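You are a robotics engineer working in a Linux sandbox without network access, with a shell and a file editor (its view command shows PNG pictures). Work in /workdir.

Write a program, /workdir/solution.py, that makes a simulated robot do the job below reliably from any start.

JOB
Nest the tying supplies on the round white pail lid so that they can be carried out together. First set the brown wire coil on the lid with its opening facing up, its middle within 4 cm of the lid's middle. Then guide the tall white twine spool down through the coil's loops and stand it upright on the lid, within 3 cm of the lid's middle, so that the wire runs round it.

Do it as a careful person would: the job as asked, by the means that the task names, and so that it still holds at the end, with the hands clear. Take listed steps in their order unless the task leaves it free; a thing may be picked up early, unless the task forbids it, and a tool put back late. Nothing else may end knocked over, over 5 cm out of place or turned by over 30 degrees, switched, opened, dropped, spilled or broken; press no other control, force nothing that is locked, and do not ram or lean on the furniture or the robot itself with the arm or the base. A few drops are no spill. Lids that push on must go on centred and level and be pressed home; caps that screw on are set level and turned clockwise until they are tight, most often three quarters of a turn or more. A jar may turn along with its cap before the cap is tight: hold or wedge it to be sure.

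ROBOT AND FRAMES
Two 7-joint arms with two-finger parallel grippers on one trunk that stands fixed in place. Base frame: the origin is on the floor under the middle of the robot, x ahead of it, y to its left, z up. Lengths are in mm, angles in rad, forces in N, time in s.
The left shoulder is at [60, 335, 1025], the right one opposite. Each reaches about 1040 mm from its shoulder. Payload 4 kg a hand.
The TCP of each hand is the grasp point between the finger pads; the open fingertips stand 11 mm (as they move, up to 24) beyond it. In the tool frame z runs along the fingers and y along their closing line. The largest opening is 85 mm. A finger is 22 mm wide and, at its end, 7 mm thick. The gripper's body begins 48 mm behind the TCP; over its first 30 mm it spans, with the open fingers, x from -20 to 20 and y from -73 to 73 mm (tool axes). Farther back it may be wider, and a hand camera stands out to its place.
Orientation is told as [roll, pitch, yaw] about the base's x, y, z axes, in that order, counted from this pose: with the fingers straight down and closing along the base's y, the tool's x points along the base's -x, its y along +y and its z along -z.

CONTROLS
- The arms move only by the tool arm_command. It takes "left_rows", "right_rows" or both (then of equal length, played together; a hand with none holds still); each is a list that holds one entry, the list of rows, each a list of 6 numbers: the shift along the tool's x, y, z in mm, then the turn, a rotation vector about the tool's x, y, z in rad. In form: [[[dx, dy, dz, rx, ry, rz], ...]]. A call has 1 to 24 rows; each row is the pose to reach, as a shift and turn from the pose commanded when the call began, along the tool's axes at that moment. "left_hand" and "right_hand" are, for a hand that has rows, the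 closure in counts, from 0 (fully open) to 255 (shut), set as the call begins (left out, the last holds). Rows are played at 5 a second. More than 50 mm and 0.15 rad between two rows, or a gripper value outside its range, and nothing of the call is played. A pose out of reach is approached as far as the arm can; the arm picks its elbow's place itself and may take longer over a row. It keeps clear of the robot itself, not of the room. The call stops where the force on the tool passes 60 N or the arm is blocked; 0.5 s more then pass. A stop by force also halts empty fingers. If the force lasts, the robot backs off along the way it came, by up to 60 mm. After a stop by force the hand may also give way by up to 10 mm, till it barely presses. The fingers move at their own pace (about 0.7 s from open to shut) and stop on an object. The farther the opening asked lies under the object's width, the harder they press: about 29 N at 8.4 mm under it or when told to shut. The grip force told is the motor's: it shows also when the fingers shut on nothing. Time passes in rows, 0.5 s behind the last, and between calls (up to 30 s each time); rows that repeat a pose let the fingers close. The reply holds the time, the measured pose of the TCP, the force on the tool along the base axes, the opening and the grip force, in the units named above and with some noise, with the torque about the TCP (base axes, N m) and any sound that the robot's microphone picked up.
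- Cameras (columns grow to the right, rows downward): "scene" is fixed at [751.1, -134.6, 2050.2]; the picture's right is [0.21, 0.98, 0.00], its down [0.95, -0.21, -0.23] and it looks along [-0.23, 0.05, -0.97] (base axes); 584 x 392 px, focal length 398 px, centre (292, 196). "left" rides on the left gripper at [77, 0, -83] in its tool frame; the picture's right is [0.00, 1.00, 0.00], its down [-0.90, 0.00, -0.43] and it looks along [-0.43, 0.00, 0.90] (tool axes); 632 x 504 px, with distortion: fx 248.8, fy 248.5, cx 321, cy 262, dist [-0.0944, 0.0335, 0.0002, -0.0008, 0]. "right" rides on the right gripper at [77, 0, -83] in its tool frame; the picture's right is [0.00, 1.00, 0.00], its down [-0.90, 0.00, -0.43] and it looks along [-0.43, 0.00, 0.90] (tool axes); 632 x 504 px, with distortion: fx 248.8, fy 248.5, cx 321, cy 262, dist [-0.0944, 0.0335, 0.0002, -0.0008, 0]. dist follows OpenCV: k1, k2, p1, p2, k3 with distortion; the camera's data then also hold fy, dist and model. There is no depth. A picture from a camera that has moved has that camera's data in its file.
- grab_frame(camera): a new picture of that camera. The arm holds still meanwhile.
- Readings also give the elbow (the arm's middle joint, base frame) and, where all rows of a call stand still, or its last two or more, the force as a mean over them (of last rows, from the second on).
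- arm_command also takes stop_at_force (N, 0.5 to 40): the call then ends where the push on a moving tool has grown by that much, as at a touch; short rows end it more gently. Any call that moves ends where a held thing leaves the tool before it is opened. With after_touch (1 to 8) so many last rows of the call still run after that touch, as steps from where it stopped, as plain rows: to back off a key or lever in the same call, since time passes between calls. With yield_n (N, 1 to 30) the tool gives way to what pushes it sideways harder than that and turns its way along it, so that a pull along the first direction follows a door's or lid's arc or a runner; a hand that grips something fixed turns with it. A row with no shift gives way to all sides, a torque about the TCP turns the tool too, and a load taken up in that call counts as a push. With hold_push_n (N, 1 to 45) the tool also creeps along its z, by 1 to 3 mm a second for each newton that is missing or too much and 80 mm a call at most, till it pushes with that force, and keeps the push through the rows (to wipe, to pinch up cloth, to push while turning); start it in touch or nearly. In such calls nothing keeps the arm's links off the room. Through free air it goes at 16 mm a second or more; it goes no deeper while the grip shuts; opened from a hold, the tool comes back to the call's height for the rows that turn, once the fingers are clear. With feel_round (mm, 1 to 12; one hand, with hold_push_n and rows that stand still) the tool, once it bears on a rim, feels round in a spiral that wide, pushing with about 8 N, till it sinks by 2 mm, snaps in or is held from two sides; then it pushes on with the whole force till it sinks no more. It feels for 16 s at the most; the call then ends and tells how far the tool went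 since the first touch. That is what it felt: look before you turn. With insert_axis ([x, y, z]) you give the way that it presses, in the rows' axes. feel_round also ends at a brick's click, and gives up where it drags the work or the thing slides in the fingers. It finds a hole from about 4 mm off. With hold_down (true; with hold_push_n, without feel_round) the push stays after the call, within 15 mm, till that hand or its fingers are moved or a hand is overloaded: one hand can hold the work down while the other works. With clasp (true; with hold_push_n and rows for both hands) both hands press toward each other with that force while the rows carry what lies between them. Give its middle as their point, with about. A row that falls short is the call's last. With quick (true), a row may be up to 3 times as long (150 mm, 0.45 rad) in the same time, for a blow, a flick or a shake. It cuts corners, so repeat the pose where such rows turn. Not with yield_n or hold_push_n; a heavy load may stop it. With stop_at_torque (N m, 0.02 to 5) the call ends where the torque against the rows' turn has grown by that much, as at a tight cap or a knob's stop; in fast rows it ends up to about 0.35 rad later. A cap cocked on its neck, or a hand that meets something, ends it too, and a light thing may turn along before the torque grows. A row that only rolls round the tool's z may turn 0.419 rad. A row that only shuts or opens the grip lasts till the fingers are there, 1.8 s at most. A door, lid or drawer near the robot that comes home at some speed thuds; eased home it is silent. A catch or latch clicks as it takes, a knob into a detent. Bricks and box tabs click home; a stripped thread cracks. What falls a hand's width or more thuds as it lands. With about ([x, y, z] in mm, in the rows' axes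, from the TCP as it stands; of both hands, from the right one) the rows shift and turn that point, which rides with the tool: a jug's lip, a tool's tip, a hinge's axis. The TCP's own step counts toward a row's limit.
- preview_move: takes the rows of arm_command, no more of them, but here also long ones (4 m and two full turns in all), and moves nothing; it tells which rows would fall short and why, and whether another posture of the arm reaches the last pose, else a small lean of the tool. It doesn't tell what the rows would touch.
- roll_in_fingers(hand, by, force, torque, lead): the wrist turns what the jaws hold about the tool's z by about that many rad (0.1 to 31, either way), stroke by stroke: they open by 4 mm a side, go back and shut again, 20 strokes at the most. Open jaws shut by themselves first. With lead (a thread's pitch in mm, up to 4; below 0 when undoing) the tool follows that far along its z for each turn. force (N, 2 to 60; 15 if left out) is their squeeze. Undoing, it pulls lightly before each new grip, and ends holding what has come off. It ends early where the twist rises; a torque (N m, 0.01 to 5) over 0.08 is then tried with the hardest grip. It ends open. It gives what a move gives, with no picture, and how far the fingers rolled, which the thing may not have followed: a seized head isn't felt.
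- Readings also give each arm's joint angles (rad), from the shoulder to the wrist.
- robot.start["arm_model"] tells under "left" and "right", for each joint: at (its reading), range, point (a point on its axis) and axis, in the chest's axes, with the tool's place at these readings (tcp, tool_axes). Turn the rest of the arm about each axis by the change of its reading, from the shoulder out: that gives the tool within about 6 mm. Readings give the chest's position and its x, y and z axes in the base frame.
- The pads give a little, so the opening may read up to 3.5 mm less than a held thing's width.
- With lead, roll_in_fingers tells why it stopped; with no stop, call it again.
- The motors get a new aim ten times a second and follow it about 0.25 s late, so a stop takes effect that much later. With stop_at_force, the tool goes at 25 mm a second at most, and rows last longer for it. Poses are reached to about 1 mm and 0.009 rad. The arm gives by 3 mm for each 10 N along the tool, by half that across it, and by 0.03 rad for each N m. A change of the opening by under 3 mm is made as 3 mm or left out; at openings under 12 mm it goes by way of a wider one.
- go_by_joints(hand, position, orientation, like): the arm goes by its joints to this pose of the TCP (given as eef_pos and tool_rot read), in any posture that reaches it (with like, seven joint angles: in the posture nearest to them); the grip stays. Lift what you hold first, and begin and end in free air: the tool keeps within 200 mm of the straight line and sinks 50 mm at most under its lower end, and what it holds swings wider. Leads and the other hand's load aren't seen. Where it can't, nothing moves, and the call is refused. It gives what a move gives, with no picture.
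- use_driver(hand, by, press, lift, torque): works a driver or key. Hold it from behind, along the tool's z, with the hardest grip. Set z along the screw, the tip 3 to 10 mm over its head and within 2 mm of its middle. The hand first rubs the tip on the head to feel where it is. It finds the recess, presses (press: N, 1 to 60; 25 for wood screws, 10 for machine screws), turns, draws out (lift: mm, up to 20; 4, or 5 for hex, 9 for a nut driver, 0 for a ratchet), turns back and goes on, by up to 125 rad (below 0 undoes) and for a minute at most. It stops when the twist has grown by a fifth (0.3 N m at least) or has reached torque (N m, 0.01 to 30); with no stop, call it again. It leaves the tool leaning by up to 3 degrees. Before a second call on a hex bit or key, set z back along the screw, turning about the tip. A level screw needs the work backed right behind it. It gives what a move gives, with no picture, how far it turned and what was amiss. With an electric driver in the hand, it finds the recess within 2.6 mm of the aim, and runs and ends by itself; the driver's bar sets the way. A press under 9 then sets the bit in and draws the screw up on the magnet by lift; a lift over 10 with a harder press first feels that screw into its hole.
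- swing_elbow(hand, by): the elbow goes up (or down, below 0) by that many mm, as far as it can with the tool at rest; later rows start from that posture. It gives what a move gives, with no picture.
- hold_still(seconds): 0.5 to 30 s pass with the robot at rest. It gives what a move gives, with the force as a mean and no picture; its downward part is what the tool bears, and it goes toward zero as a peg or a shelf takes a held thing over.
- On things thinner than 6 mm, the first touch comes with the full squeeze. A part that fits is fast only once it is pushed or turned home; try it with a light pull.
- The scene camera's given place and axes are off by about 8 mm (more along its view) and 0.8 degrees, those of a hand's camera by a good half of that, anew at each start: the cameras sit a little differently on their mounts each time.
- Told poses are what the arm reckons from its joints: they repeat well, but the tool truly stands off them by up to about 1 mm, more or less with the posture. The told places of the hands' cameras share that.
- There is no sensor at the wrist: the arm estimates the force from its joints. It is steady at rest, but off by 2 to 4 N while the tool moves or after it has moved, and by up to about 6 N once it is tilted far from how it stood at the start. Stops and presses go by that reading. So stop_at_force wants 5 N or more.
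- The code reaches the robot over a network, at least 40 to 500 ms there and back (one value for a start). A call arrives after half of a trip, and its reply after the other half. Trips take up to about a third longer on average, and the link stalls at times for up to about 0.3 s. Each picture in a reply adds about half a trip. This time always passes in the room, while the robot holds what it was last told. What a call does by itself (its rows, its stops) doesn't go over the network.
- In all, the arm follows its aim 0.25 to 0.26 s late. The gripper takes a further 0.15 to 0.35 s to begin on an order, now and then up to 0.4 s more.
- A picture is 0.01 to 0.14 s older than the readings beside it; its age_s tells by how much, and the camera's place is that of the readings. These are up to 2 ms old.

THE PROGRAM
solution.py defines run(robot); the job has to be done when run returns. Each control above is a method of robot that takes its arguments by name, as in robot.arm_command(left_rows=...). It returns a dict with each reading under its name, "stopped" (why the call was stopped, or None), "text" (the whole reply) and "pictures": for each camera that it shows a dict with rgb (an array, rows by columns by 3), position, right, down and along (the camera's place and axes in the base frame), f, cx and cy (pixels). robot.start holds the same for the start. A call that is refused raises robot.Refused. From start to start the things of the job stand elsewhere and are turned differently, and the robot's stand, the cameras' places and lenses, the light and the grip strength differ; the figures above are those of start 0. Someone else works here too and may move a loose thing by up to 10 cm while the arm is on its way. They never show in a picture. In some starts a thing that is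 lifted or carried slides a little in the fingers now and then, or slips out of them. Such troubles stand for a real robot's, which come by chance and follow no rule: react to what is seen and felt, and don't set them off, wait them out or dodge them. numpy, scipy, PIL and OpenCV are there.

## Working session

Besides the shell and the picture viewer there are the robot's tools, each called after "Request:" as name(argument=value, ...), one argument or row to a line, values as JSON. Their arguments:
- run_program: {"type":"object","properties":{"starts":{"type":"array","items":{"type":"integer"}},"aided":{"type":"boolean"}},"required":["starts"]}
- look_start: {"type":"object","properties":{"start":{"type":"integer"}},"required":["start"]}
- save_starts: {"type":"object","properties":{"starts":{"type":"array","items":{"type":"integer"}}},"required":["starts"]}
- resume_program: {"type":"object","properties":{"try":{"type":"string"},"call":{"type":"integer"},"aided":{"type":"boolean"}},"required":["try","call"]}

Start 0 reads:
t: 0.0
left_eef_pos: [432.7, 155.0, 1117.3]
left_tool_rot: [0.0, -0.002, 0.002]
left_ft_force: [0.0, 0.0, 0.0]
left_torque: [0.0, 0.0, 0.0]
left_gripper_width: 85.2
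left_gripper_force: 0.0
left_joint angles: [-0.003, 0.288, -0.618, 1.346, 0.166, 1.559, 2.545]
left_elbow: [176.0, 337.1, 1429.1]
right_eef_pos: [320.2, -561.2, 1085.1]
right_tool_rot: [0.0, 0.0, 0.0]
right_ft_force: [0.0, 0.0, 0.0]
right_torque: [0.0, 0.0, 0.0]
right_gripper_width: 85.2
right_gripper_force: 0.1
right_joint angles: [-0.675, 0.087, 0.063, 1.641, -0.007, 1.414, -2.403]
right_elbow: [85.9, -357.1, 1444.1]
chest position: [-0.2, 0.1, 1024.7]
chest axes: [[1.0, 0.0003, 0.0], [-0.0003, 1.0, 0.0], [0.0, 0.0, 1.0]]
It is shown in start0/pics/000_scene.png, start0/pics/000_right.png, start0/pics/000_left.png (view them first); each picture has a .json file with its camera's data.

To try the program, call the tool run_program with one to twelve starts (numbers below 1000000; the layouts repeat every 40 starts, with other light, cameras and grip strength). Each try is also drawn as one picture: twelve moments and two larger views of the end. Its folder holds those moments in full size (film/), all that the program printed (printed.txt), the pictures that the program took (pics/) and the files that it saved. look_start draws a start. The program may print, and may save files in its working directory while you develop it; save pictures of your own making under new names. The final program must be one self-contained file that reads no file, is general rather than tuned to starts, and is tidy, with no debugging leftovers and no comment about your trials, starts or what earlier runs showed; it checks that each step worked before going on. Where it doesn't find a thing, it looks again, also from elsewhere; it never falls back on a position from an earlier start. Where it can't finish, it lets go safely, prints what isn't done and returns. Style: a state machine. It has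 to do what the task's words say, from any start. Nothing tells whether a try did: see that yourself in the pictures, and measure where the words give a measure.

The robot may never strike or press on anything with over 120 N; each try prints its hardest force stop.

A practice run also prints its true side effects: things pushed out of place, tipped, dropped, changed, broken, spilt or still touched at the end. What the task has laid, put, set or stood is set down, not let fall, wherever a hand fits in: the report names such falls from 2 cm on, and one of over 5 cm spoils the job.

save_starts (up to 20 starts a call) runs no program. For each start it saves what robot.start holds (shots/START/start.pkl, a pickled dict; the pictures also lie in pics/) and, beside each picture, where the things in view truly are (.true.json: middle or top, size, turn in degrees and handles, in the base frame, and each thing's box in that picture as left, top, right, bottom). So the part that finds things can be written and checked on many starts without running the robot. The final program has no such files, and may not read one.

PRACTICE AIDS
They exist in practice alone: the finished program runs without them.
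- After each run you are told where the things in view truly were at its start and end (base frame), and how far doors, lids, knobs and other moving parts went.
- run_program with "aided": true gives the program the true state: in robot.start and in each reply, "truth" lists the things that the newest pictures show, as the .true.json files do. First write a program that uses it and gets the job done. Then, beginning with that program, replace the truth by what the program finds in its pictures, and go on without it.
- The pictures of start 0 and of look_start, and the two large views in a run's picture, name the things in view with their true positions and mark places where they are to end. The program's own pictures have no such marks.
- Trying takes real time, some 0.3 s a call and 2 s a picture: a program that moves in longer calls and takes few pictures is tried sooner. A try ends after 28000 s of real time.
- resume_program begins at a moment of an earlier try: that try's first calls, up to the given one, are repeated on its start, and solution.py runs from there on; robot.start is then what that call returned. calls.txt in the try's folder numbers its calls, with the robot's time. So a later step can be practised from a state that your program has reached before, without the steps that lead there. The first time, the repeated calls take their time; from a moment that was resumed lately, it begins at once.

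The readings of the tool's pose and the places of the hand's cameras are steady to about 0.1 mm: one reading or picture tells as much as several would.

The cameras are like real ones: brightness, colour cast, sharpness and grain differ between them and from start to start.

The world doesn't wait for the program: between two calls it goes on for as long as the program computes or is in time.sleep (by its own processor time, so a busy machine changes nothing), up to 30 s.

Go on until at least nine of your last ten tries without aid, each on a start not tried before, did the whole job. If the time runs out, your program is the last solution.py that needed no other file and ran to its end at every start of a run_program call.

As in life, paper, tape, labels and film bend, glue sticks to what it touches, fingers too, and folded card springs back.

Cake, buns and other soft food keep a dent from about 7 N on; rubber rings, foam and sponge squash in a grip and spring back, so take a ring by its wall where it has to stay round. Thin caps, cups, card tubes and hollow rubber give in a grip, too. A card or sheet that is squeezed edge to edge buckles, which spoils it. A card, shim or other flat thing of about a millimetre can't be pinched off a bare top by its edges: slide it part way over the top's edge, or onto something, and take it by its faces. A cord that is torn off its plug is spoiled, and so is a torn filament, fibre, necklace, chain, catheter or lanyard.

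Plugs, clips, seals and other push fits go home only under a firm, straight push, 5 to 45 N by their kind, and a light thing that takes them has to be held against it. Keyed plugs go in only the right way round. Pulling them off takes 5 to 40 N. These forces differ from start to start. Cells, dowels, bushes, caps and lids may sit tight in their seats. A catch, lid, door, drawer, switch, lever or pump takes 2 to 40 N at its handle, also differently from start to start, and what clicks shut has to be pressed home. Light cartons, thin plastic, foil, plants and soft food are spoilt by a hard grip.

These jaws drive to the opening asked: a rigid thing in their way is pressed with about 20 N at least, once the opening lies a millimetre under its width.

```bash
cd /workdir; ls -laR . | head -50; cat start0/pics/*.json
```

```text
.:
total 16
drwxr-xr-x  4 agent agent 4096 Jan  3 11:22 .
drwxr-xr-x 22 root  root  4096 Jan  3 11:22 ..
drwxr-xr-x  2 agent agent 4096 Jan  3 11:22 pics
drwxr-xr-x  3 agent agent 4096 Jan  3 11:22 start0

./pics:
total 8
drwxr-xr-x 2 agent agent 4096 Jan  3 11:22 .
drwxr-xr-x 4 agent agent 4096 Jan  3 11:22 ..

./start0:
total 12
drwxr-xr-x 3 agent agent 4096 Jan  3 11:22 .
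drwxr-xr-x 4 agent agent 4096 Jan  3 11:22 ..
drwxr-xr-x 2 agent agent 4096 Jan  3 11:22 pics

./start0/pics:
total 1328
drwxr-xr-x 2 agent agent   4096 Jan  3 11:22 .
drwxr-xr-x 3 agent agent   4096 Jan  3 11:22 ..
-rw-r--r-- 1 agent agent    269 Jan  1  1970 000_left.json
-rw-r--r-- 1 agent agent 400034 Jan  1  1970 000_left.png
-rw-r--r-- 1 agent agent    274 Jan  1  1970 000_right.json
-rw-r--r-- 1 agent agent 530242 Jan  1  1970 000_right.png
-rw-r--r-- 1 agent agent    196 Jan  1  1970 000_scene.json
-rw-r--r-- 1 agent agent 402567 Jan  1  1970 000_scene.png
{"position": [356.0, 155.2, 1198.9], "right": [-0.002, 1.0, -0.0005], "down": [0.902, 0.002, 0.4316], "along": [0.4316, 0.0004, -0.902], "f": 248.8, "cx": 321.0, "cy": 262.0, "fy": 248.5, "dist": [-0.0944, 0.0335, 0.0002, -0.0008, 0], "model": "radial", "age_s": 0.028}{"position": [242.9, -561.3, 1168.6], "right": [-0.0013, 1.0, -0.0002], "down": [0.9022, 0.0013, 0.4314], "along": [0.4313, 0.0004, -0.9022], "f": 248.8, "cx": 321.0, "cy": 262.0, "fy": 248.5, "dist": [-0.0944, 0.0335, 0.0002, -0.0008, 0], "model": "radial", "age_s": 0.055}{"position": [751.1, -134.6, 2050.2], "right": [0.2118, 0.9773, 0.0], "down": [0.9501, -0.2059, -0.2344], "along": [-0.2291, 0.0496, -0.9721], "f": 398.0, "cx": 292.0, "cy": 196.0, "age_s": 0.029}
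```

View /workdir/start0/pics/000_scene.png

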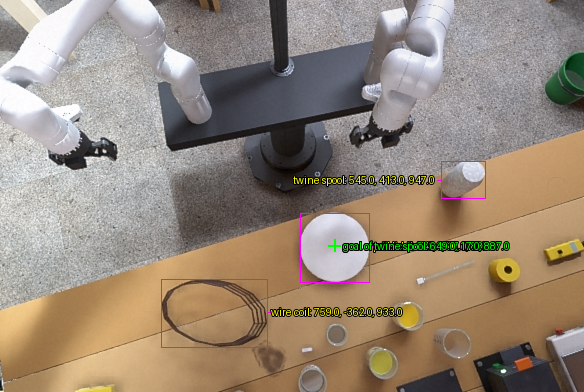

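View /workdir/start0/pics/000_right.png

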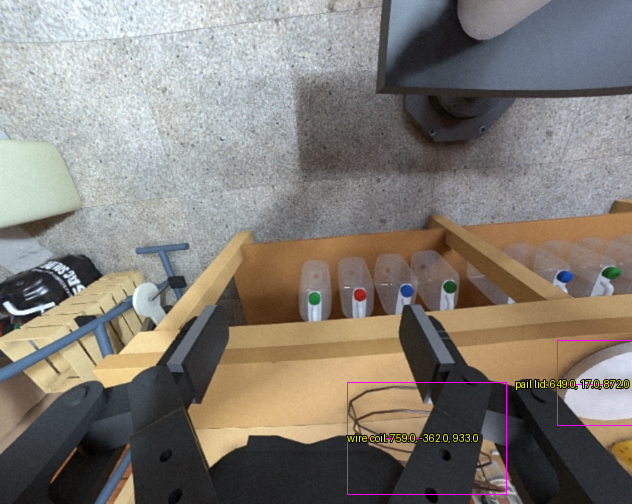

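View /workdir/start0/pics/000_left.png

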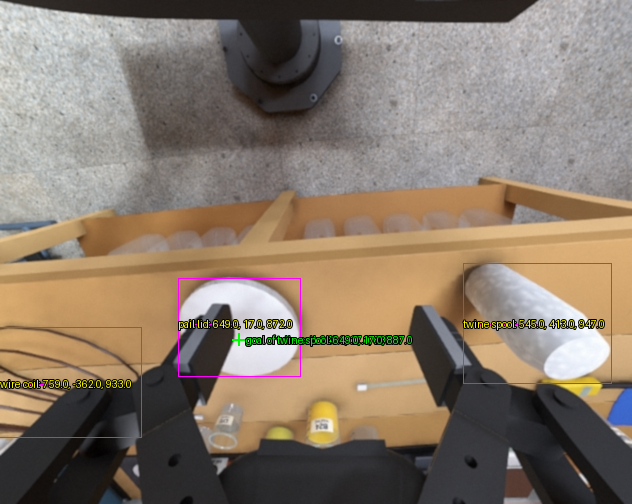

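Request:
save_starts(
  starts=[0,1,2,3,4,5,6,7,8,9,10,11,12,13,14,15,16,17,18,19],
)

```text
shots/0: start.pkl, pics/000_scene.true.json, pics/000_right.true.json, pics/000_left.true.json
shots/1: start.pkl, pics/000_scene.true.json, pics/000_right.true.json, pics/000_left.true.json
shots/2: start.pkl, pics/000_scene.true.json, pics/000_right.true.json, pics/000_left.true.json
shots/3: start.pkl, pics/000_scene.true.json, pics/000_right.true.json, pics/000_left.true.json
shots/4: start.pkl, pics/000_scene.true.json, pics/000_right.true.json, pics/000_left.true.json
shots/5: start.pkl, pics/000_scene.true.json, pics/000_right.true.json, pics/000_left.true.json
shots/6: start.pkl, pics/000_scene.true.json, pics/000_right.true.json, pics/000_left.true.json
shots/7: start.pkl, pics/000_scene.true.json, pics/000_right.true.json, pics/000_left.true.json
shots/8: start.pkl, pics/000_scene.true.json, pics/000_right.true.json, pics/000_left.true.json
shots/9: start.pkl, pics/000_scene.true.json, pics/000_right.true.json, pics/000_left.true.json
shots/10: start.pkl, pics/000_scene.true.json, pics/000_right.true.json, pics/000_left.true.json
shots/11: start.pkl, pics/000_scene.true.json, pics/000_right.true.json, pics/000_left.true.json
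shots/12: start.pkl, pics/000_scene.true.json, pics/000_right.true.json, pics/000_left.true.json
shots/13: start.pkl, pics/000_scene.true.json, pics/000_right.true.json, pics/000_left.true.json
shots/14: start.pkl, pics/000_scene.true.json, pics/000_right.true.json, pics/000_left.true.json
shots/15: start.pkl, pics/000_scene.true.json, pics/000_right.true.json, pics/000_left.true.json
shots/16: start.pkl, pics/000_scene.true.json, pics/000_right.true.json, pics/000_left.true.json
shots/17: start.pkl, pics/000_scene.true.json, pics/000_right.true.json, pics/000_left.true.json
shots/18: start.pkl, pics/000_scene.true.json, pics/000_right.true.json, pics/000_left.true.json
shots/19: start.pkl, pics/000_scene.true.json, pics/000_right.true.json, pics/000_left.true.json
```

```bash
cd /workdir; ls -R shots | head -30; cat shots/0/pics/*.true.json; nproc; free -g; python3 -c "import cv2, scipy, numpy, sys; print(cv2.__version__, scipy.__version__, numpy.__version__, sys.version)"; pip list 2>/dev/null
```

```text
shots:
0
1
10
11
12
13
14
15
16
17
18
19
2
3
4
5
6
7
8
9

shots/0:
pics
start.pkl

shots/0/pics:
000_left.json
000_left.png
000_left.true.json
{"time_s": 0.0, "things": [{"name": "wire coil", "centre": [759.0, -362.0, 933.0], "size": [308.0, 183.0, 147.0], "yaw": 66.0, "tilt": 0, "foot_top_z": [859.0, 1006.0], "box": [-25, 327, 141, 437]}, {"name": "pail lid", "centre": [649.0, 17.0, 872.0], "size": [204.0, 204.0, 24.0], "yaw": -75.0, "tilt": 0, "foot_top_z": [860.0, 884.0], "box": [178, 278, 300, 376]}, {"name": "twine spool", "centre": [545.0, 413.0, 947.0], "size": [80.0, 80.0, 175.0], "yaw": -122.0, "tilt": 0, "foot_top_z": [860.0, 1035.0], "box": [463, 263, 611, 383]}]}{"time_s": 0.0, "things": [{"name": "wire coil", "centre": [759.0, -362.0, 933.0], "size": [308.0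, 183.0, 147.0], "yaw": 66.0, "tilt": 0, "foot_top_z": [859.0, 1006.0], "box": [347, 382, 506, 494]}, {"name": "pail lid", "centre": [649.0, 17.0, 872.0], "size": [204.0, 204.0, 24.0], "yaw": -75.0, "tilt": 0, "foot_top_z": [860.0, 884.0], "box": [557, 340, 663, 425]}, {"name": "twine spool", "centre": [545.0, 413.0, 947.0], "size": [80.0, 80.0, 175.0], "yaw": -122.0, "tilt": 0, "foot_top_z": [860.0, 1035.0]}]}{"time_s": 0.0, "things": [{"name": "wire coil", "centre": [759.0, -362.0, 933.0], "size": [308.0, 183.0, 147.0], "yaw": 66.0, "tilt": 0, "foot_top_z": [859.0, 1006.0], "box": [161, 279, 267, 347]}, {"name": "pail lid", "centre": [649.0, 17.0, 872.0], "size": [204.0, 204.0, 24.0], "yaw": -75.0, "tilt": 0, "foot_top_z": [860.0, 884.0], "box": [300, 213, 369, 282]}, {"name": "twine spool", "centre": [545.0, 413.0, 947.0], "size": [80.0, 80.0, 175.0], "yaw": -122.0, "tilt": 0, "foot_top_z": [860.0, 1035.0], "box": [441, 161, 485, 198]}]}2
               total        used        free      shared  buff/cache   available
Mem:               3           0           3           0           0           3
Swap:              0           0           0
4.12.0 1.16.1 2.3.5 3.13.15 (main, Aug  5 2026, 12:25:43) [GCC 15.3.0]
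```

Request:
save_starts(
  starts=[20,21,22,23,24,25,26,27,28,29],
)

```text
shots/20: start.pkl, pics/000_scene.true.json, pics/000_right.true.json, pics/000_left.true.json
shots/21: start.pkl, pics/000_scene.true.json, pics/000_right.true.json, pics/000_left.true.json
shots/22: start.pkl, pics/000_scene.true.json, pics/000_right.true.json, pics/000_left.true.json
shots/23: start.pkl, pics/000_scene.true.json, pics/000_right.true.json, pics/000_left.true.json
shots/24: start.pkl, pics/000_scene.true.json, pics/000_right.true.json, pics/000_left.true.json
shots/25: start.pkl, pics/000_scene.true.json, pics/000_right.true.json, pics/000_left.true.json
shots/26: start.pkl, pics/000_scene.true.json, pics/000_right.true.json, pics/000_left.true.json
shots/27: start.pkl, pics/000_scene.true.json, pics/000_right.true.json, pics/000_left.true.json
shots/28: start.pkl, pics/000_scene.true.json, pics/000_right.true.json, pics/000_left.true.json
shots/29: start.pkl, pics/000_scene.true.json, pics/000_right.true.json, pics/000_left.true.json
```

```bash
cd /workdir; cat > summ.py <<'E'
import json,glob,pickle,os
import numpy as np
for s in sorted(int(d) for d in os.listdir('shots')):
    st=pickle.load(open(f'shots/{s}/start.pkl','rb'))
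    t=json.load(open(f'shots/{s}/pics/000_scene.true.json'))
    print(s, ' | '.join(f"{x['name'][:5]} {x['centre']} {x['size']} y{x['yaw']} t{x['tilt']} {x['foot_top_z']}" for x in t['things']))
    print('    ',st['left_eef_pos'],st['right_eef_pos'],st['pictures']['scene']['position'],st['pictures']['scene']['f'], st['pictures']['scene']['rgb'].shape, st['chest position'] if 'chest position' in st else '')
st=pickle.load(open(f'shots/0/start.pkl','rb'))
for k,v in st.items():
    if k!='pictures': print(k,':',v)
for k,v in st['pictures'].items():
    print(k,{a:b for a,b in v.items() if a!='rgb'})
E
python3 summ.py
```

```text
0 wire  [759.0, -362.0, 933.0] [308.0, 183.0, 147.0] y66.0 t0 [859.0, 1006.0] | pail  [649.0, 17.0, 872.0] [204.0, 204.0, 24.0] y-75.0 t0 [860.0, 884.0] | twine [545.0, 413.0, 947.0] [80.0, 80.0, 175.0] y-122.0 t0 [860.0, 1035.0]
     [432.7, 155.0, 1117.3] [320.2, -561.2, 1085.1] [ 751.1 -134.6 2050.2] 398.0 (392, 584, 3) [-0.2, 0.1, 1024.7]
1 wire  [631.0, -417.0, 933.0] [308.0, 183.0, 147.0] y-32.0 t0 [859.0, 1006.0] | pail  [600.0, 112.0, 872.0] [204.0, 204.0, 24.0] y91.0 t0 [860.0, 884.0] | twine [658.0, 391.0, 947.0] [80.0, 80.0, 175.0] y105.0 t0 [860.0, 1035.0]
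     [414.2, 199.9, 1136.3] [421.2, -184.8, 1108.9] [ 544.    68.5 2003.1] 304.4 (392, 584, 3) [0.0, 0.0, 1024.8]
2 wire  [694.0, -447.0, 933.0] [308.0, 183.0, 147.0] y-114.0 t0 [859.0, 1006.0] | pail  [560.0, 5.0, 872.0] [204.0, 204.0, 24.0] y58.0 t0 [860.0, 884.0] | twine [462.0, 472.0, 947.0] [80.0, 80.0, 175.0] y13.0 t0 [860.0, 1035.0]
     [350.7, 134.7, 1161.9] [314.2, -564.9, 1116.6] [ 751.5 -186.6 2083.6] 389.4 (392, 584, 3) [-0.2, 0.0, 1024.8]
3 wire  [738.0, -463.0, 933.0] [308.0, 183.0, 147.0] y-55.0 t0 [859.0, 1006.0] | pail  [711.0, 45.0, 872.0] [204.0, 204.0, 24.0] y-159.0 t0 [860.0, 884.0] | twine [636.0, 476.0, 947.0] [80.0, 80.0, 175.0] y-113.0 t0 [860.0, 1035.0]
     [427.9, 168.6, 1120.4] [437.1, -142.4, 1110.4] [ 710.5 -376.3 2032.2] 292.5 (392, 584, 3) [-0.0, 0.1, 1024.8]
4 wire  [483.0, -446.0, 933.0] [308.0, 183.0, 147.0] y-143.0 t0 [859.0, 1006.0] | pail  [524.0, -3.0, 872.0] [204.0, 204.0, 24.0] y57.0 t0 [860.0, 884.0] | twine [568.0, 405.0, 947.0] [80.0, 80.0, 175.0] y-119.0 t0 [860.0, 1035.0] | glass [673.0, 235.0, 864.0] [16.0, 185.0, 8.0] y176.0 t0 [860.0, 868.0] | fuel  [731.0, 61.0, 908.0] [72.0, 72.0, 95.0] y-96.0 t0 [860.0, 955.0]
     [432.1, 158.0, 1146.5] [347.1, -144.8, 1208.1] [ 629.8   87.1 2021.3] 424.4 (392, 584, 3) [-0.2, 0.1, 1024.7]
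5 wire  [466.0, -408.0, 933.0] [308.0, 183.0, 147.0] y125.0 t0 [859.0, 1006.0] | pail  [410.0, -24.0, 872.0] [204.0, 204.0, 24.0] y-166.0 t0 [860.0, 884.0] | twine [432.0, 308.0, 947.0] [80.0, 80.0, 175.0] y10.0 t0 [860.0, 1035.0] | lye b [638.0, -133.0, 895.0] [56.0, 56.0, 70.0] y-90.0 t0 [860.0, 930.0] | magne [657.0, -223.0, 864.0] [30.0, 10.0, 8.0] y-100.0 t0 [860.0, 868.0] | metha [727.0, -234.0, 908.0] [72.0, 72.0, 95.0] y-90.0 t0 [860.0, 955.0] | glass [574.0, 234.0, 864.0] [16.0, 185.0, 8.0] y-178.0 t0 [860.0, 868.0] | fuel  [648.0, 67.0, 908.0] [72.0, 72.0, 95.0] y-90.0 t0 [860.0, 955.0] | oil b [738.0, -44.0, 908.0] [72.0, 72.0, 95.0] y-90.0 t0 [860.0, 955.0]
     [346.7, 146.1, 1199.9] [415.6, -195.2, 1164.2] [ 488.1 -260.6 1977.7] 382.0 (392, 584, 3) [0.0, -0.1, 1024.9]
6 wire  [418.0, -441.0, 933.0] [308.0, 183.0, 147.0] y-144.0 t0 [859.0, 1006.0] | pail  [426.0, 35.0, 872.0] [204.0, 204.0, 24.0] y-105.0 t0 [860.0, 884.0] | twine [423.0, 510.0, 947.0] [80.0, 80.0, 175.0] y-110.0 t0 [860.0, 1035.0] | glass [610.0, 268.0, 864.0] [16.0, 185.0, 8.0] y178.0 t0 [860.0, 868.0] | fuel  [672.0, 95.0, 908.0] [72.0, 72.0, 95.0] y-94.0 t0 [860.0, 955.0] | lye b [648.0, -103.0, 895.0] [56.0, 56.0, 70.0] y-94.0 t0 [860.0, 930.0] | tag r [666.0, 417.0, 885.0] [66.0, 66.0, 50.0] y176.0 t0 [860.0, 910.0] | magne [661.0, -195.0, 864.0] [30.0, 10.0, 8.0] y-104.0 t0 [860.0, 868.0]
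     [404.4, 218.0, 1176.6] [363.0, -100.1, 1178.9] [ 680.5   84.3 2032.8] 438.7 (392, 584, 3) [0.1, -0.0, 1024.8]Traceback (most recent call last):
  File "/workdir/summ.py", line 6, in <module>
    print(s, ' | '.join(f"{x['name'][:5]} {x['centre']} {x['size']} y{x['yaw']} t{x['tilt']} {x['foot_top_z']}" for x in t['things']))
             ~~~~~~~~~~^^^^^^^^^^^^^^^^^^^^^^^^^^^^^^^^^^^^^^^^^^^^^^^^^^^^^^^^^^^^^^^^^^^^^^^^^^^^^^^^^^^^^^^^^^^^^^^^^^^^^^^^^^^^^^
  File "/workdir/summ.py", line 6, in <genexpr>
    print(s, ' | '.join(f"{x['name'][:5]} {x['centre']} {x['size']} y{x['yaw']} t{x['tilt']} {x['foot_top_z']}" for x in t['things']))
                                                         ~^^^^^^^^
KeyError: 'size'
```

```bash
cd /workdir; cat > summ.py <<'E'
import json,glob,pickle,os
import numpy as np
for s in sorted(int(d) for d in os.listdir('shots')):
    st=pickle.load(open(f'shots/{s}/start.pkl','rb'))
    t=json.load(open(f'shots/{s}/pics/000_scene.true.json'))
    print(s, ' | '.join(f"{x['name'][:4]} {[int(v) for v in x['centre']]} y{x['yaw']}" for x in t['things'] if x['name'] in('wire coil','pail lid','twine spool')), st['pictures']['scene']['position'].astype(int),st['pictures']['scene']['f'],set(tuple(x['size']) for x in t['things'] if x['name'] in('wire coil','pail lid','twine spool'))=={(308,183,147),(204,204,24),(80,80,175)})
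st=pickle.load(open(f'shots/0/start.pkl','rb'))
for k,v in st.items():
    if k!='pictures': print(k,':',v)
for k,v in st['pictures'].items():
    print(k,{a:b for a,b in v.items() if a!='rgb'})
E
python3 summ.py
python3 - <<'E'
from PIL import Image
for k in range(3):
    M=Image.new('RGB',(584*3,392*4))
    for i in range(10):
        M.paste(Image.open(f'/workdir/shots/{k*10+i}/pics/000_scene.png'),((i%3)*584,(i//3)*392))
    M.save(f'/workdir/m{k}.png')
E
```

```text
0 wire [759, -362, 933] y66.0 | pail [649, 17, 872] y-75.0 | twin [545, 413, 947] y-122.0 [ 751 -134 2050] 398.0 True
1 wire [631, -417, 933] y-32.0 | pail [600, 112, 872] y91.0 | twin [658, 391, 947] y105.0 [ 544   68 2003] 304.4 True
2 wire [694, -447, 933] y-114.0 | pail [560, 5, 872] y58.0 | twin [462, 472, 947] y13.0 [ 751 -186 2083] 389.4 True
3 wire [738, -463, 933] y-55.0 | pail [711, 45, 872] y-159.0 | twin [636, 476, 947] y-113.0 [ 710 -376 2032] 292.5 True
4 wire [483, -446, 933] y-143.0 | pail [524, -3, 872] y57.0 | twin [568, 405, 947] y-119.0 [ 629   87 2021] 424.4 True
5 wire [466, -408, 933] y125.0 | pail [410, -24, 872] y-166.0 | twin [432, 308, 947] y10.0 [ 488 -260 1977] 382.0 True
6 wire [418, -441, 933] y-144.0 | pail [426, 35, 872] y-105.0 | twin [423, 510, 947] y-110.0 [ 680   84 2032] 438.7 True
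7 wire [460, -533, 933] y23.0 | pail [403, -38, 872] y163.0 | twin [375, 289, 947] y98.0 [ 756  -43 1990] 495.5 True
8 wire [480, -267, 933] y70.0 | pail [427, 227, 872] y-84.0 | twin [662, 405, 947] y48.0 [ 514 -145 1999] 395.4 True
9 wire [491, -344, 933] y-80.0 | pail [479, 18, 872] y-150.0 | twin [615, 436, 947] y143.0 [ 778  -22 2334] 538.5 True
10 wire [525, -434, 933] y108.0 | pail [396, 38, 872] y-17.0 | twin [492, 462, 947] y-3.0 [ 706  -58 2016] 415.9 True
11 wire [575, -488, 933] y-35.0 | pail [507, -52, 872] y10.0 | twin [398, 305, 947] y140.0 [ 804 -154 2017] 480.7 True
12 wire [505, -466, 933] y-177.0 | pail [472, 193, 872] y56.0 | twin [470, 405, 947] y-97.0 [ 431 -255 1984] 287.0 True
13 wire [419, -110, 933] y-86.0 | pail [434, 196, 872] y-95.0 | twin [456, 463, 947] y76.0 [ 383   24 1914] 333.6 True
14 wire [452, -318, 933] y-57.0 | pail [452, 87, 872] y-73.0 | twin [555, 424, 947] y-142.0 [ 620 -179 1962] 477.9 True
15 wire [535, -413, 933] y-65.0 | pail [450, 235, 872] y12.0 | twin [474, 466, 947] y-67.0 [ 537 -243 2028] 331.2 True
16 wire [498, -236, 933] y-109.0 | pail [403, 66, 872] y98.0 | twin [380, 465, 947] y-122.0 [ 632  495 2206] 513.4 True
17 wire [502, -456, 933] y-80.0 | pail [441, -57, 872] y-57.0 | twin [515, 380, 947] y78.0 [ 697  132 1959] 425.4 True
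18 wire [487, -486, 933] y-44.0 | pail [418, 7, 872] y106.0 | twin [434, 220, 947] y-82.0 [ 708  -17 1951] 538.5 True
19 wire [446, -539, 933] y165.0 | pail [509, -85, 872] y89.0 | twin [430, 209, 947] y171.0 [ 715 -200 1965] 498.1 True
20 wire [608, -494, 933] y120.0 | pail [612, 32, 872] y57.0 | twin [641, 487, 947] y-39.0 [ 926 -173 2039] 413.0 True
21 wire [716, -439, 933] y39.0 | pail [638, -8, 872] y-2.0 | twin [673, 477, 947] y103.0 [ 838 -246 2042] 394.5 True
22 wire [540, -410, 933] y-123.0 | pail [494, -45, 872] y177.0 | twin [535, 404, 947] y53.0 [ 776   63 1964] 466.9 True
23 wire [422, -299, 933] y-152.0 | pail [449, 28, 872] y-93.0 | twin [561, 307, 947] y88.0 [ 707 -221 2228] 538.5 True
24 wire [481, -183, 933] y-83.0 | pail [414, 135, 872] y-87.0 | twin [455, 593, 947] y164.0 [ 540  407 1958] 334.3 True
25 wire [489, -423, 933] y-96.0 | pail [497, 31, 872] y-118.0 | twin [489, 251, 947] y-74.0 [ 715 -293 1862] 477.3 True
26 wire [568, -422, 933] y63.0 | pail [468, 46, 872] y30.0 | twin [479, 366, 947] y-36.0 [ 694   54 1977] 434.5 True
27 wire [457, -443, 933] y-69.0 | pail [414, -34, 872] y26.0 | twin [360, 240, 947] y174.0 [  15 -230 1947] 467.4 True
28 wire [488, -416, 933] y95.0 | pail [492, -110, 872] y78.0 | twin [541, 501, 947] y-61.0 [ 604  -39 2067] 427.0 True
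29 wire [500, -424, 933] y88.0 | pail [418, 74, 872] y38.0 | twin [390, 465, 947] y177.0 [ 668   75 1994] 430.3 True
stopped : None
text : t: 0.0
left_eef_pos: [432.7, 155.0, 1117.3]
left_tool_rot: [0.0, -0.002, 0.002]
left_ft_force: [0.0, 0.0, 0.0]
left_torque: [0.0, 0.0, 0.0]
left_gripper_width: 85.2
left_gripper_force: 0.0
left_joint angles: [-0.003, 0.288, -0.618, 1.346, 0.166, 1.559, 2.545]
left_elbow: [176.0, 337.1, 1429.1]
right_eef_pos: [320.2, -561.2, 1085.1]
right_tool_rot: [0.0, 0.0, 0.0]
right_ft_force: [0.0, 0.0, 0.0]
right_torque: [0.0, 0.0, 0.0]
right_gripper_width: 85.2
right_gripper_force: 0.1
right_joint angles: [-0.675, 0.087, 0.063, 1.641, -0.007, 1.414, -2.403]
right_elbow: [85.9, -357.1, 1444.1]
chest position: [-0.2, 0.1, 1024.7]
chest axes: [[1.0, 0.0003, 0.0], [-0.0003, 1.0, 0.0], [0.0, 0.0, 1.0]]
t : 0.0
left_eef_pos : [432.7, 155.0, 1117.3]
left_tool_rot : [0.0, -0.002, 0.002]
left_ft_force : [0.0, 0.0, 0.0]
left_torque : [0.0, 0.0, 0.0]
left_gripper_width : 85.2
left_gripper_force : 0.0
left_joint angles : [-0.003, 0.288, -0.618, 1.346, 0.166, 1.559, 2.545]
left_elbow : [176.0, 337.1, 1429.1]
right_eef_pos : [320.2, -561.2, 1085.1]
right_tool_rot : [0.0, 0.0, 0.0]
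right_ft_force : [0.0, 0.0, 0.0]
right_torque : [0.0, 0.0, 0.0]
right_gripper_width : 85.2
right_gripper_force : 0.1
right_joint angles : [-0.675, 0.087, 0.063, 1.641, -0.007, 1.414, -2.403]
right_elbow : [85.9, -357.1, 1444.1]
chest position : [-0.2, 0.1, 1024.7]
chest axes : [[1.0, 0.0003, 0.0], [-0.0003, 1.0, 0.0], [0.0, 0.0, 1.0]]
arm_model : {'left': {'at': [-0.00297, 0.2885, -0.6175, 1.34513, 0.1665, 1.55875, 2.54399], 'range': [[-3.05433, 3.05433], [-2.19911, 2.19911], [-3.05433, 3.05433], [0.03491, 2.53073], [-3.05433, 3.05433], [-2.04204, 2.04204], [-3.05433, 3.05433]], 'point': [[60.0, 330.0, -128.4], [60.0, 335.4, 0.0], [119.8, 341.9, 201.7], [176.2, 336.9, 404.4], [345.0, 214.6, 403.1], [432.6, 154.9, 401.9], [432.6, 154.9, 234.4]], 'axis': [[0.0, 0.0, -1.0], [-0.003, 1.0, 0.0], [0.2845, 0.0009, 0.9587], [0.5526, 0.817, -0.1648], [0.8272, -0.5618, -0.0115], [0.5619, 0.8272, 0.0011], [0.001, 0.0006, -1.0]], 'slides': [False, False, False, False, False, False, False], 'tcp': [432.8, 155.0, 92.3], 'tool_axes': [[-1.0, -0.0009, -0.001], [-0.0009, 1.0, 0.0006], [0.001, 0.0006, -1.0]]}, 'right': {'at': [-0.67544, 0.08779, 0.06231, 1.64096, -0.00646, 1.41284, -2.40297], 'range': [[-3.05433, 3.05433], [-2.19911, 2.19911], [-3.05433, 3.05433], [0.03491, 2.53073], [-3.05433, 3.05433], [-2.04204, 2.04204], [-3.05433, 3.05433]], 'point': [[60.0, -330.0, -128.4], [56.6, -334.2, 0.0], [67.0, -350.7, 209.6], [85.7, -357.5, 419.1], [242.2, -491.3, 386.3], [319.7, -561.6, 369.7], [319.9, -561.4, 202.2]], 'axis': [[0.0, 0.0, 1.0], [0.6252, 0.7804, 0.0], [-0.0684, 0.0548, -0.9962], [0.6725, 0.7401, -0.0055], [-0.7304, 0.6647, 0.1571], [0.6732, 0.7394, 0.001], [-0.0007, -0.0007, 1.0]], 'slides': [False, False, False, False, False, False, False], 'tcp': [320.1, -561.3, 60.2], 'tool_axes':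 [[-1.0, -0.0001, -0.0007], [-0.0001, 1.0, 0.0007], [0.0007, 0.0007, -1.0]]}}
scene {'position': array([ 751.1, -134.6, 2050.2]), 'right': array([0.2118, 0.9773, 0.    ]), 'down': array([ 0.9501, -0.2059, -0.2344]), 'along': array([-0.2291,  0.0496, -0.9721]), 'f': 398.0, 'cx': 292.0, 'cy': 196.0, 'age_s': 0.029}
right {'position': array([ 242.9, -561.3, 1168.6]), 'right': array([-1.3e-03,  1.0e+00, -2.0e-04]), 'down': array([0.9022, 0.0013, 0.4314]), 'along': array([ 4.313e-01,  4.000e-04, -9.022e-01]), 'f': 248.8, 'cx': 321.0, 'cy': 262.0, 'fy': 248.5, 'dist': array([-0.0944,  0.0335,  0.0002, -0.0008,  0.    ]), 'model': 'radial', 'age_s': 0.055}
left {'position': array([ 356. ,  155.2, 1198.9]), 'right': array([-2.e-03,  1.e+00, -5.e-04]), 'down': array([0.902 , 0.002 , 0.4316]), 'along': array([ 4.316e-01,  4.000e-04, -9.020e-01]), 'f': 248.8, 'cx': 321.0, 'cy': 262.0, 'fy': 248.5, 'dist': array([-0.0944,  0.0335,  0.0002, -0.0008,  0.    ]), 'model': 'radial', 'age_s': 0.028}
```

View /workdir/m0.png

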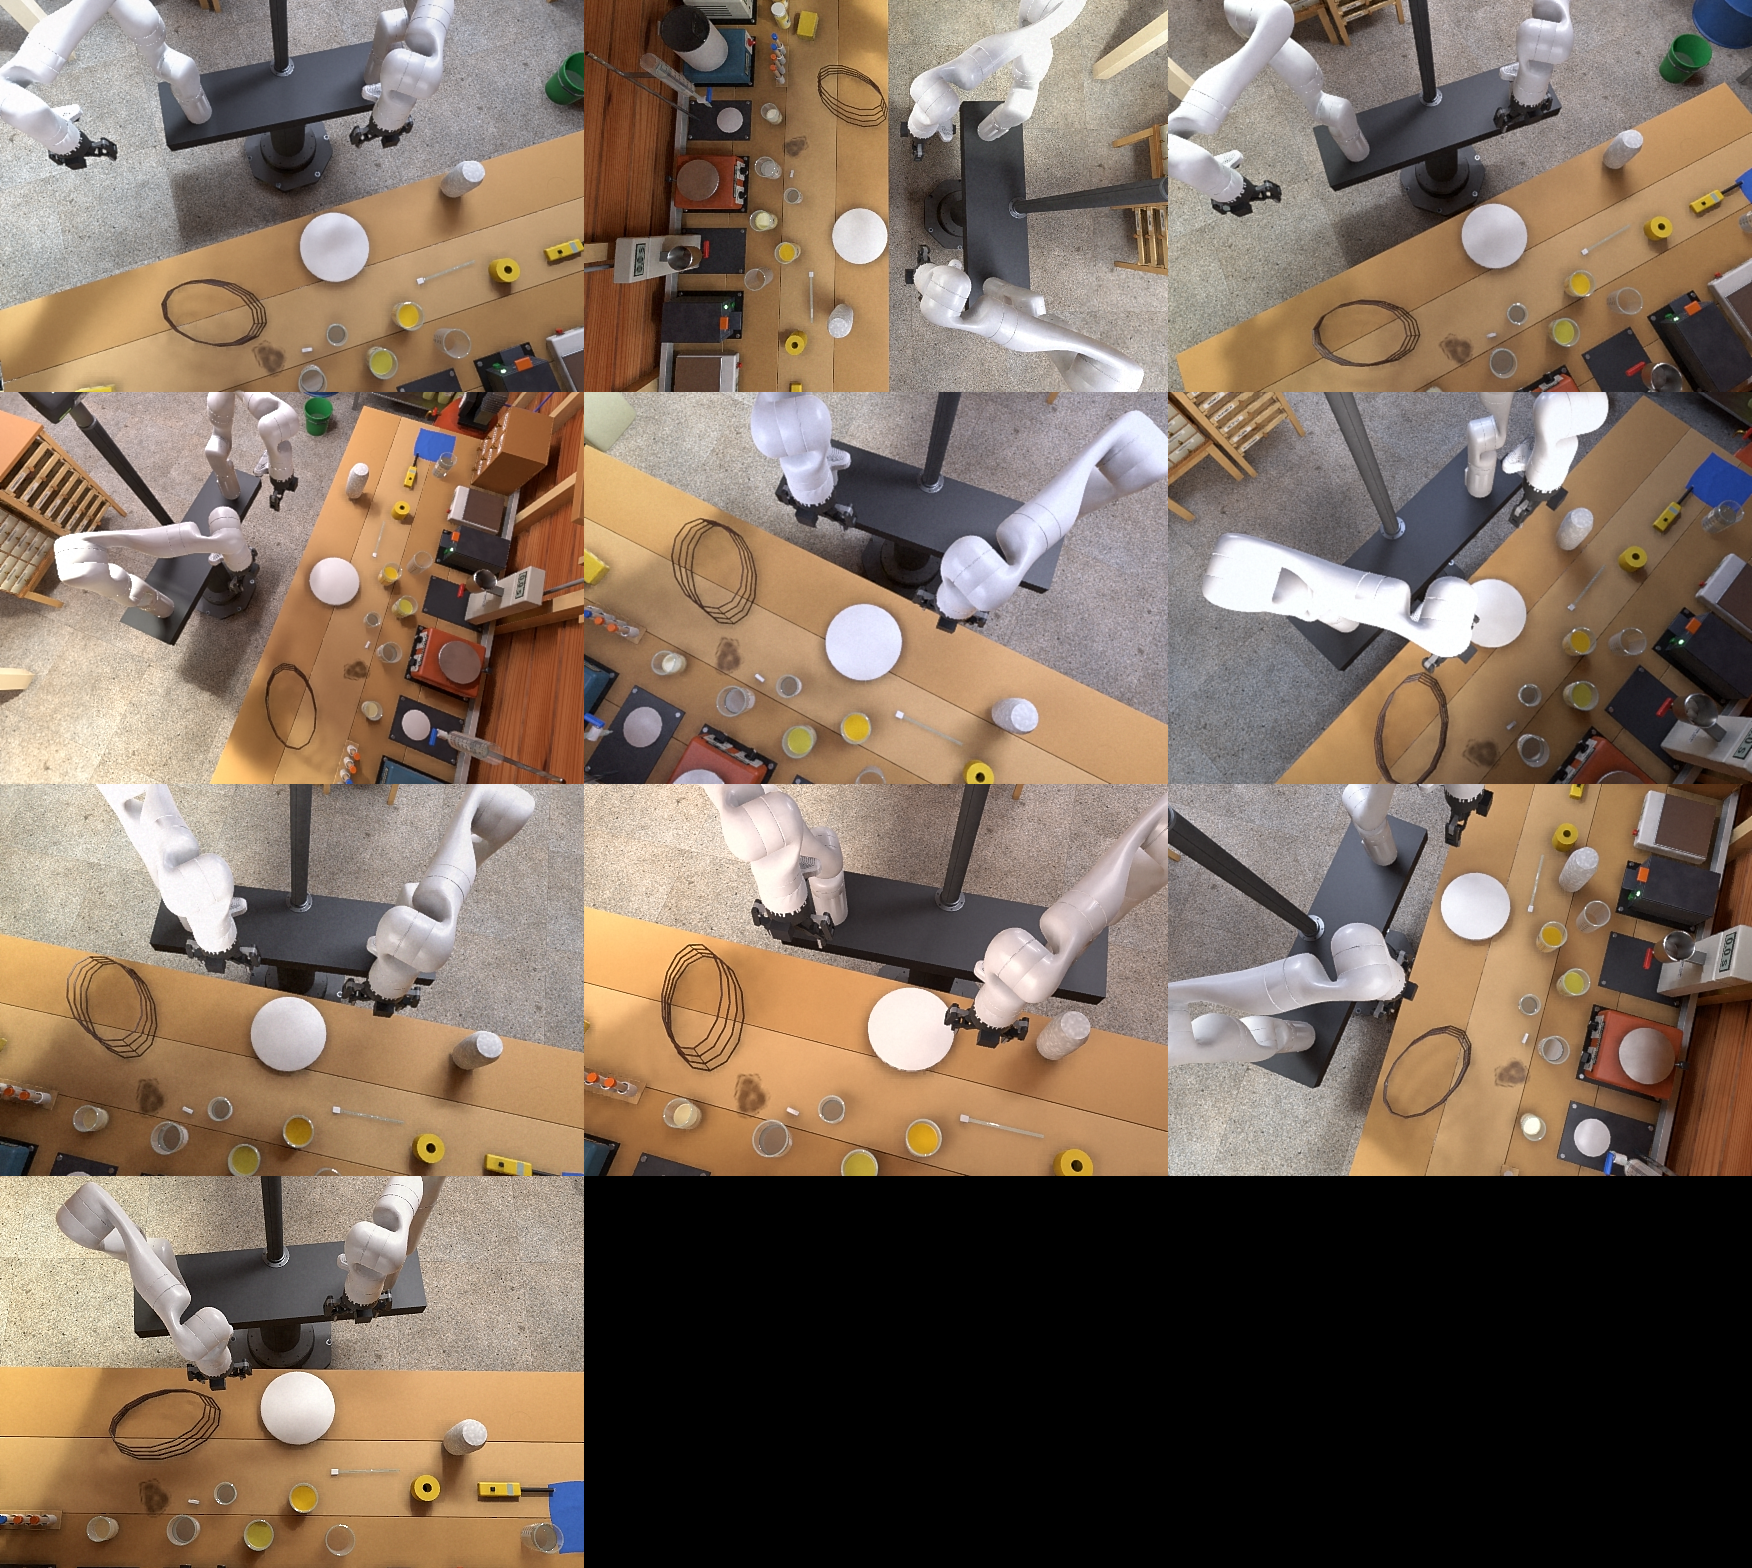

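```bash
cd /workdir; cat > base.py <<'E'
import numpy as np, cv2, pickle
from scipy.spatial.transform import Rotation as Rot
R0=np.diag([-1.,1.,-1.])
def rpy2R(r): return Rot.from_euler('xyz',r).as_matrix()@R0
def R2rpy(R): return Rot.from_matrix(R@R0.T).as_euler('xyz')
class Arm:
    def __init__(s,robot,side):
        s.r=robot; s.side=side; s.upd(robot.start)
    def upd(s,rep):
        s.last=rep
        s.p=np.array(rep[s.side+'_eef_pos'],float); s.R=rpy2R(rep[s.side+'_tool_rot'])
    def rows(s,p,R,step=40,rstep=0.12):
        d=s.R.T@(np.array(p,float)-s.p); rv=Rot.from_matrix(s.R.T@R).as_rotvec()
        n=int(max(1,np.ceil(np.linalg.norm(d)/step),np.ceil(np.linalg.norm(rv)/rstep)))
        return [list(np.r_[d,rv]*(i+1)/n) for i in range(n)]
    def move(s,p,R=None,hand=None,step=40,rstep=0.12,**kw):
        R=s.R if R is None else R
        for k in range(6):
            rows=s.rows(p,R,step,rstep)
            a={s.side+'_rows':[rows[:24]]}
            if hand is not None: a[s.side+'_hand']=hand
            rep=s.r.arm_command(**a,**kw); s.upd(rep)
            if rep['stopped']: print('STOP',rep['stopped']); break
            if len(rows)<=24: break
        print(s.side,'->',np.round(p,1),'got',s.p,np.round(R2rpy(s.R),3),'F',rep[s.side+'_ft_force'],'w',rep[s.side+'_gripper_width'],rep[s.side+'_gripper_force'],list(rep['pictures']))
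        return rep
def look_R(cam_dir, yaw):
    pass
E
cat > ex1.py <<'E'
def run(robot):
    T={t['name']:t for t in robot.start['truth']} if isinstance(robot.start['truth'],list) else robot.start['truth']
    print(robot.start['truth'])
    R=Arm(robot,'right'); L=Arm(robot,'left')
    c=np.array(T['wire coil']['centre']); l=np.array(T['pail lid']['centre']); s=np.array(T['twine spool']['centre'])
    rep=R.move([R.p[0],R.p[1],1200])
    print(rep['text'])
    def snap(n):
        r=robot.grab_frame(camera=n); return r
    r=snap('right'); print(r['text'], r.keys())
    R.move([c[0]+60,c[1],1180],rpy2R([0,0.35,0])); snap('right')
    R.move([c[0]-100,c[1],1150],rpy2R([0,0,0])); snap('right')
    R.move([c[0]-100,c[1]-200,1100],rpy2R([0,0,0.8])); snap('right')
    R.move([c[0],c[1]-250,1050],rpy2R([0,0,1.57])); snap('right')
    R.move([c[0],c[1]-250,960],rpy2R([0,-0.5,1.57])); snap('right')
    L.move([L.p[0],L.p[1],1200])
    L.move([s[0]+20,s[1],1150],rpy2R([0,0.2,0])); snap('left')
    L.move([s[0],s[1]+200,1150],rpy2R([0,0,-1.57])); snap('left')
    L.move([s[0],s[1]+200,970],rpy2R([0,-0.6,-1.57])); snap('left')
    L.move([s[0],s[1]+200,1200],rpy2R([0,0,-1.57]))
    L.move([l[0],l[1]+200,1200],rpy2R([0,0,-1.57]))
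    L.move([l[0],l[1]+150,970],rpy2R([0,0,-1.57])); snap('left')
    snap('scene')
E
cat base.py ex1.py > solution.py
```

```text
(no output)
```

Request:
run_program(
  starts=[4],
  aided=true,
)

```text
start 4: the program ran to its end; ended at 17 s after 24 calls; force stops 0; side effects: none; picture: runs/003_start4/film.png
truly, at the start (base frame, mm): wire coil middle [483.0, -446.0, 933.0], turned -143.0 degrees; pail lid middle [524.0, -3.0, 872.0], turned 57.0 degrees; twine spool middle [568.0, 405.0, 947.0], turned -119.0 degrees; glass stirring rod middle [673.0, 235.0, 864.0], turned 176.0 degrees; fuel beaker middle [731.0, 61.0, 908.0], turned -96.0 degrees
truly, at the end (base frame, mm): wire coil middle [483.0, -446.0, 933.0], turned -143.0 degrees; pail lid middle [524.0, -3.0, 872.0], turned 57.0 degrees; twine spool middle [568.0, 405.0, 947.0], turned -119.0 degrees; tag roll middle [733.0, 382.0, 885.0], turned 174.0 degrees; glass stirring rod middle [673.0, 235.0, 864.0], turned 176.0 degrees; acidity meter switch middle [751.0, 559.0, 886.0], slid to -0.0 (shut 0.0, open 12.0); fuel beaker middle [731.0, 61.0, 908.0], turned -96.0 degrees; acidity meter middle [759.0, 629.0, 871.0], turned 174.0 degrees; catch beaker middle [839.0, 140.0, 908.0], turned -96.0 degrees; sealed oil tube middle [724.0, -602.0, 919.0], turned 174.0 degrees; sealed oil tube middle [720.0, -642.0, 919.0], turned 174.0 degrees; sealed oil tube middle [716.0, -682.0, 919.0], turned 174.0 degrees; sealed oil tube middle [712.0, -721.0, 919.0], turned 174.0 degrees; bench sponge middle [602.0, -811.0, 878.0]; tube stand middle [718.0, -662.0, 883.0], turned 174.0 degrees; titration beaker middle [759.0, -455.0, 898.0], turned -96.0 degrees
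truly, parts that move: acidity meter switch slides from 0 (shut) to 12 (open) mm: -0 at the start, -0 to -0 on the way, -0 at the end
, 235.0, 864.0], 'size': [16.0, 185.0, 8.0], 'yaw': 176.0, 'tilt': 0, 'foot_top_z': [860.0, 868.0]}, {'name': 'fuel beaker', 'centre': [731.0, 61.0, 908.0], 'size': [72.0, 72.0, 95.0], 'yaw': -96.0, 'tilt': 0, 'foot_top_z': [860.0, 955.0]}]
right -> [ 347.1 -144.8 1200. ] got [ 346.9 -144.6 1200.2] [0. 0. 0.] F [-1.1, 2.4, -0.4] w 85.2 0.0 []
t: 1.3
left_eef_pos: [432.1, 158.0, 1146.5]
left_tool_rot: [0.002, 0.001, 0.002]
left_ft_force: [0.1, -0.1, 0.1]
left_torque: [0.03, 0.0, 0.0]
left_gripper_width: 85.2
left_gripper_force: 0.0
left_joint angles: [0.154, 0.257, -0.387, 1.257, 0.098, 1.648, 2.616]
left_elbow: [164.1, 320.1, 1432.0]
right_eef_pos: [346.9, -144.6, 1200.2]
right_tool_rot: [0.0, 0.0, 0.0]
right_ft_force: [-1.1, 2.4, -0.4]
right_torque: [-0.53, -0.27, -0.11]
right_gripper_width: 85.2
right_gripper_force: 0.0
right_joint angles: [0.557, 0.082, -0.016, 1.279, 0.002, 1.78, 2.571]
right_elbow: [92.2, -316.0, 1444.1]
right joints allow a turn about the tool's z of: [5.585, -0.524]
chest position: [-0.2, 0.1, 1024.7]
chest axes: [[1.0, 0.0, 0.0], [0.0, 1.0, 0.0], [0.0, 0.0, 1.0]]
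taken dict_keys(['stopped', 'text', 'taken', 'truth', 'pictures'])
right -> [ 543. -446. 1180.] got [ 468.3 -332.5 1187.3] [ 0.002  0.218 -0.002] F [-0.2, 2.3, -0.7] w 85.2 0.2 []
right -> [ 383. -446. 1150.] got [ 383.7 -445.7 1149.7] [ 0.    -0.005  0.003] F [0.1, 3.0, -0.6] w 85.2 0.2 []
right -> [ 383. -646. 1100.] got [ 382.9 -532.4 1127.4] [-0.002 -0.003  0.346] F [-0.2, 1.8, 0.4] w 85.2 0.0 []
right -> [ 483. -696. 1050.] got [ 382.9 -532.1 1126.7] [-0.004 -0.001  0.346] F [0.5, 2.1, 0.5] w 85.2 0.0 []
right -> [ 483. -696.  960.] got [ 384.1 -532.8 1125.6] [-0.002 -0.002  0.354] F [-0.6, 0.6, 0.3] w 85.2 0.0 []
left -> [ 432.1  158.  1200. ] got [ 432.4  157.9 1200.5] [0.    0.    0.002] F [1.1, -2.1, 0.6] w 85.2 0.1 []
left -> [ 588.  405. 1150.] got [ 554.5  353.8 1158.7] [0.    0.154 0.   ] F [0.7, 0.6, 0.0] w 85.2 0.1 []
left -> [ 568.  605. 1150.] got [ 554.3  363.2 1157.2] [-0.004  0.143 -0.065] F [0.3, -2.0, 0.5] w 85.2 0.0 []
left -> [568. 605. 970.] got [ 556.3  417.  1115. ] [-0.103 -0.014 -0.384] F [0.5, -0.7, 1.0] w 85.2 0.0 []
left -> [ 568.  605. 1200.] got [ 555.2  417.  1115. ] [-0.103 -0.014 -0.393] F [-0.4, 0.1, 0.9] w 85.2 0.1 []
left -> [ 524.  197. 1200.] got [ 554.1  412.4 1115.8] [-0.096 -0.019 -0.41 ] F [1.5, 0.5, -0.2] w 85.2 0.1 []
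left -> [524. 147. 970.] got [ 544.8  339.8 1075.9] [-0.063 -0.026 -0.716] F [0.0, -0.8, -0.1] w 85.2 0.1 []
```

```bash
cd /workdir; ls runs/003_start4 runs/003_start4/*/; cat runs/003_start4/calls.txt | cut -c1-600
```

```text
runs/003_start4:
calls.txt
film
film.png
pics
printed.txt
solution.py

runs/003_start4/film/:
00_0s.png
01_0s.png
02_5s.png
03_5s.png
04_12s.png
05_12s.png
06_17s.png
07_17s.png
08_17s.png
09_17s.png
10_17s.png
11_17s.png

runs/003_start4/pics/:
000_left.json
000_left.png
000_right.json
000_right.png
000_scene.json
000_scene.png
002_right.json
002_right.png
004_right.json
004_right.png
007_right.json
007_right.png
009_right.json
009_right.png
011_right.json
011_right.png
013_right.json
013_right.png
017_left.json
017_left.png
019_left.json
019_left.png
021_left.json
021_left.png
026_left.json
026_left.png
027_scene.json
027_scene.png
1 1.3 s arm_command
2 1.5 s grab_frame
3 3.5 s arm_command
4 3.6 s grab_frame
5 5.4 s arm_command
6 5.4 s grab_frame
7 6.8 s arm_command
8 6.9 s grab_frame
9 7.7 s arm_command
10 7.7 s grab_frame
11 8.5 s arm_command
12 8.5 s grab_frame
13 9.5 s arm_command
14 11.6 s arm_command
15 11.7 s grab_frame
16 12.7 s arm_command
17 12.7 s grab_frame
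18 14.5 s arm_command
19 14.5 s grab_frame
20 15.3 s arm_command
21 16.1 s arm_command
22 17.2 s arm_command
23 17.3 s grab_frame
24 17.4 s grab_frame
```

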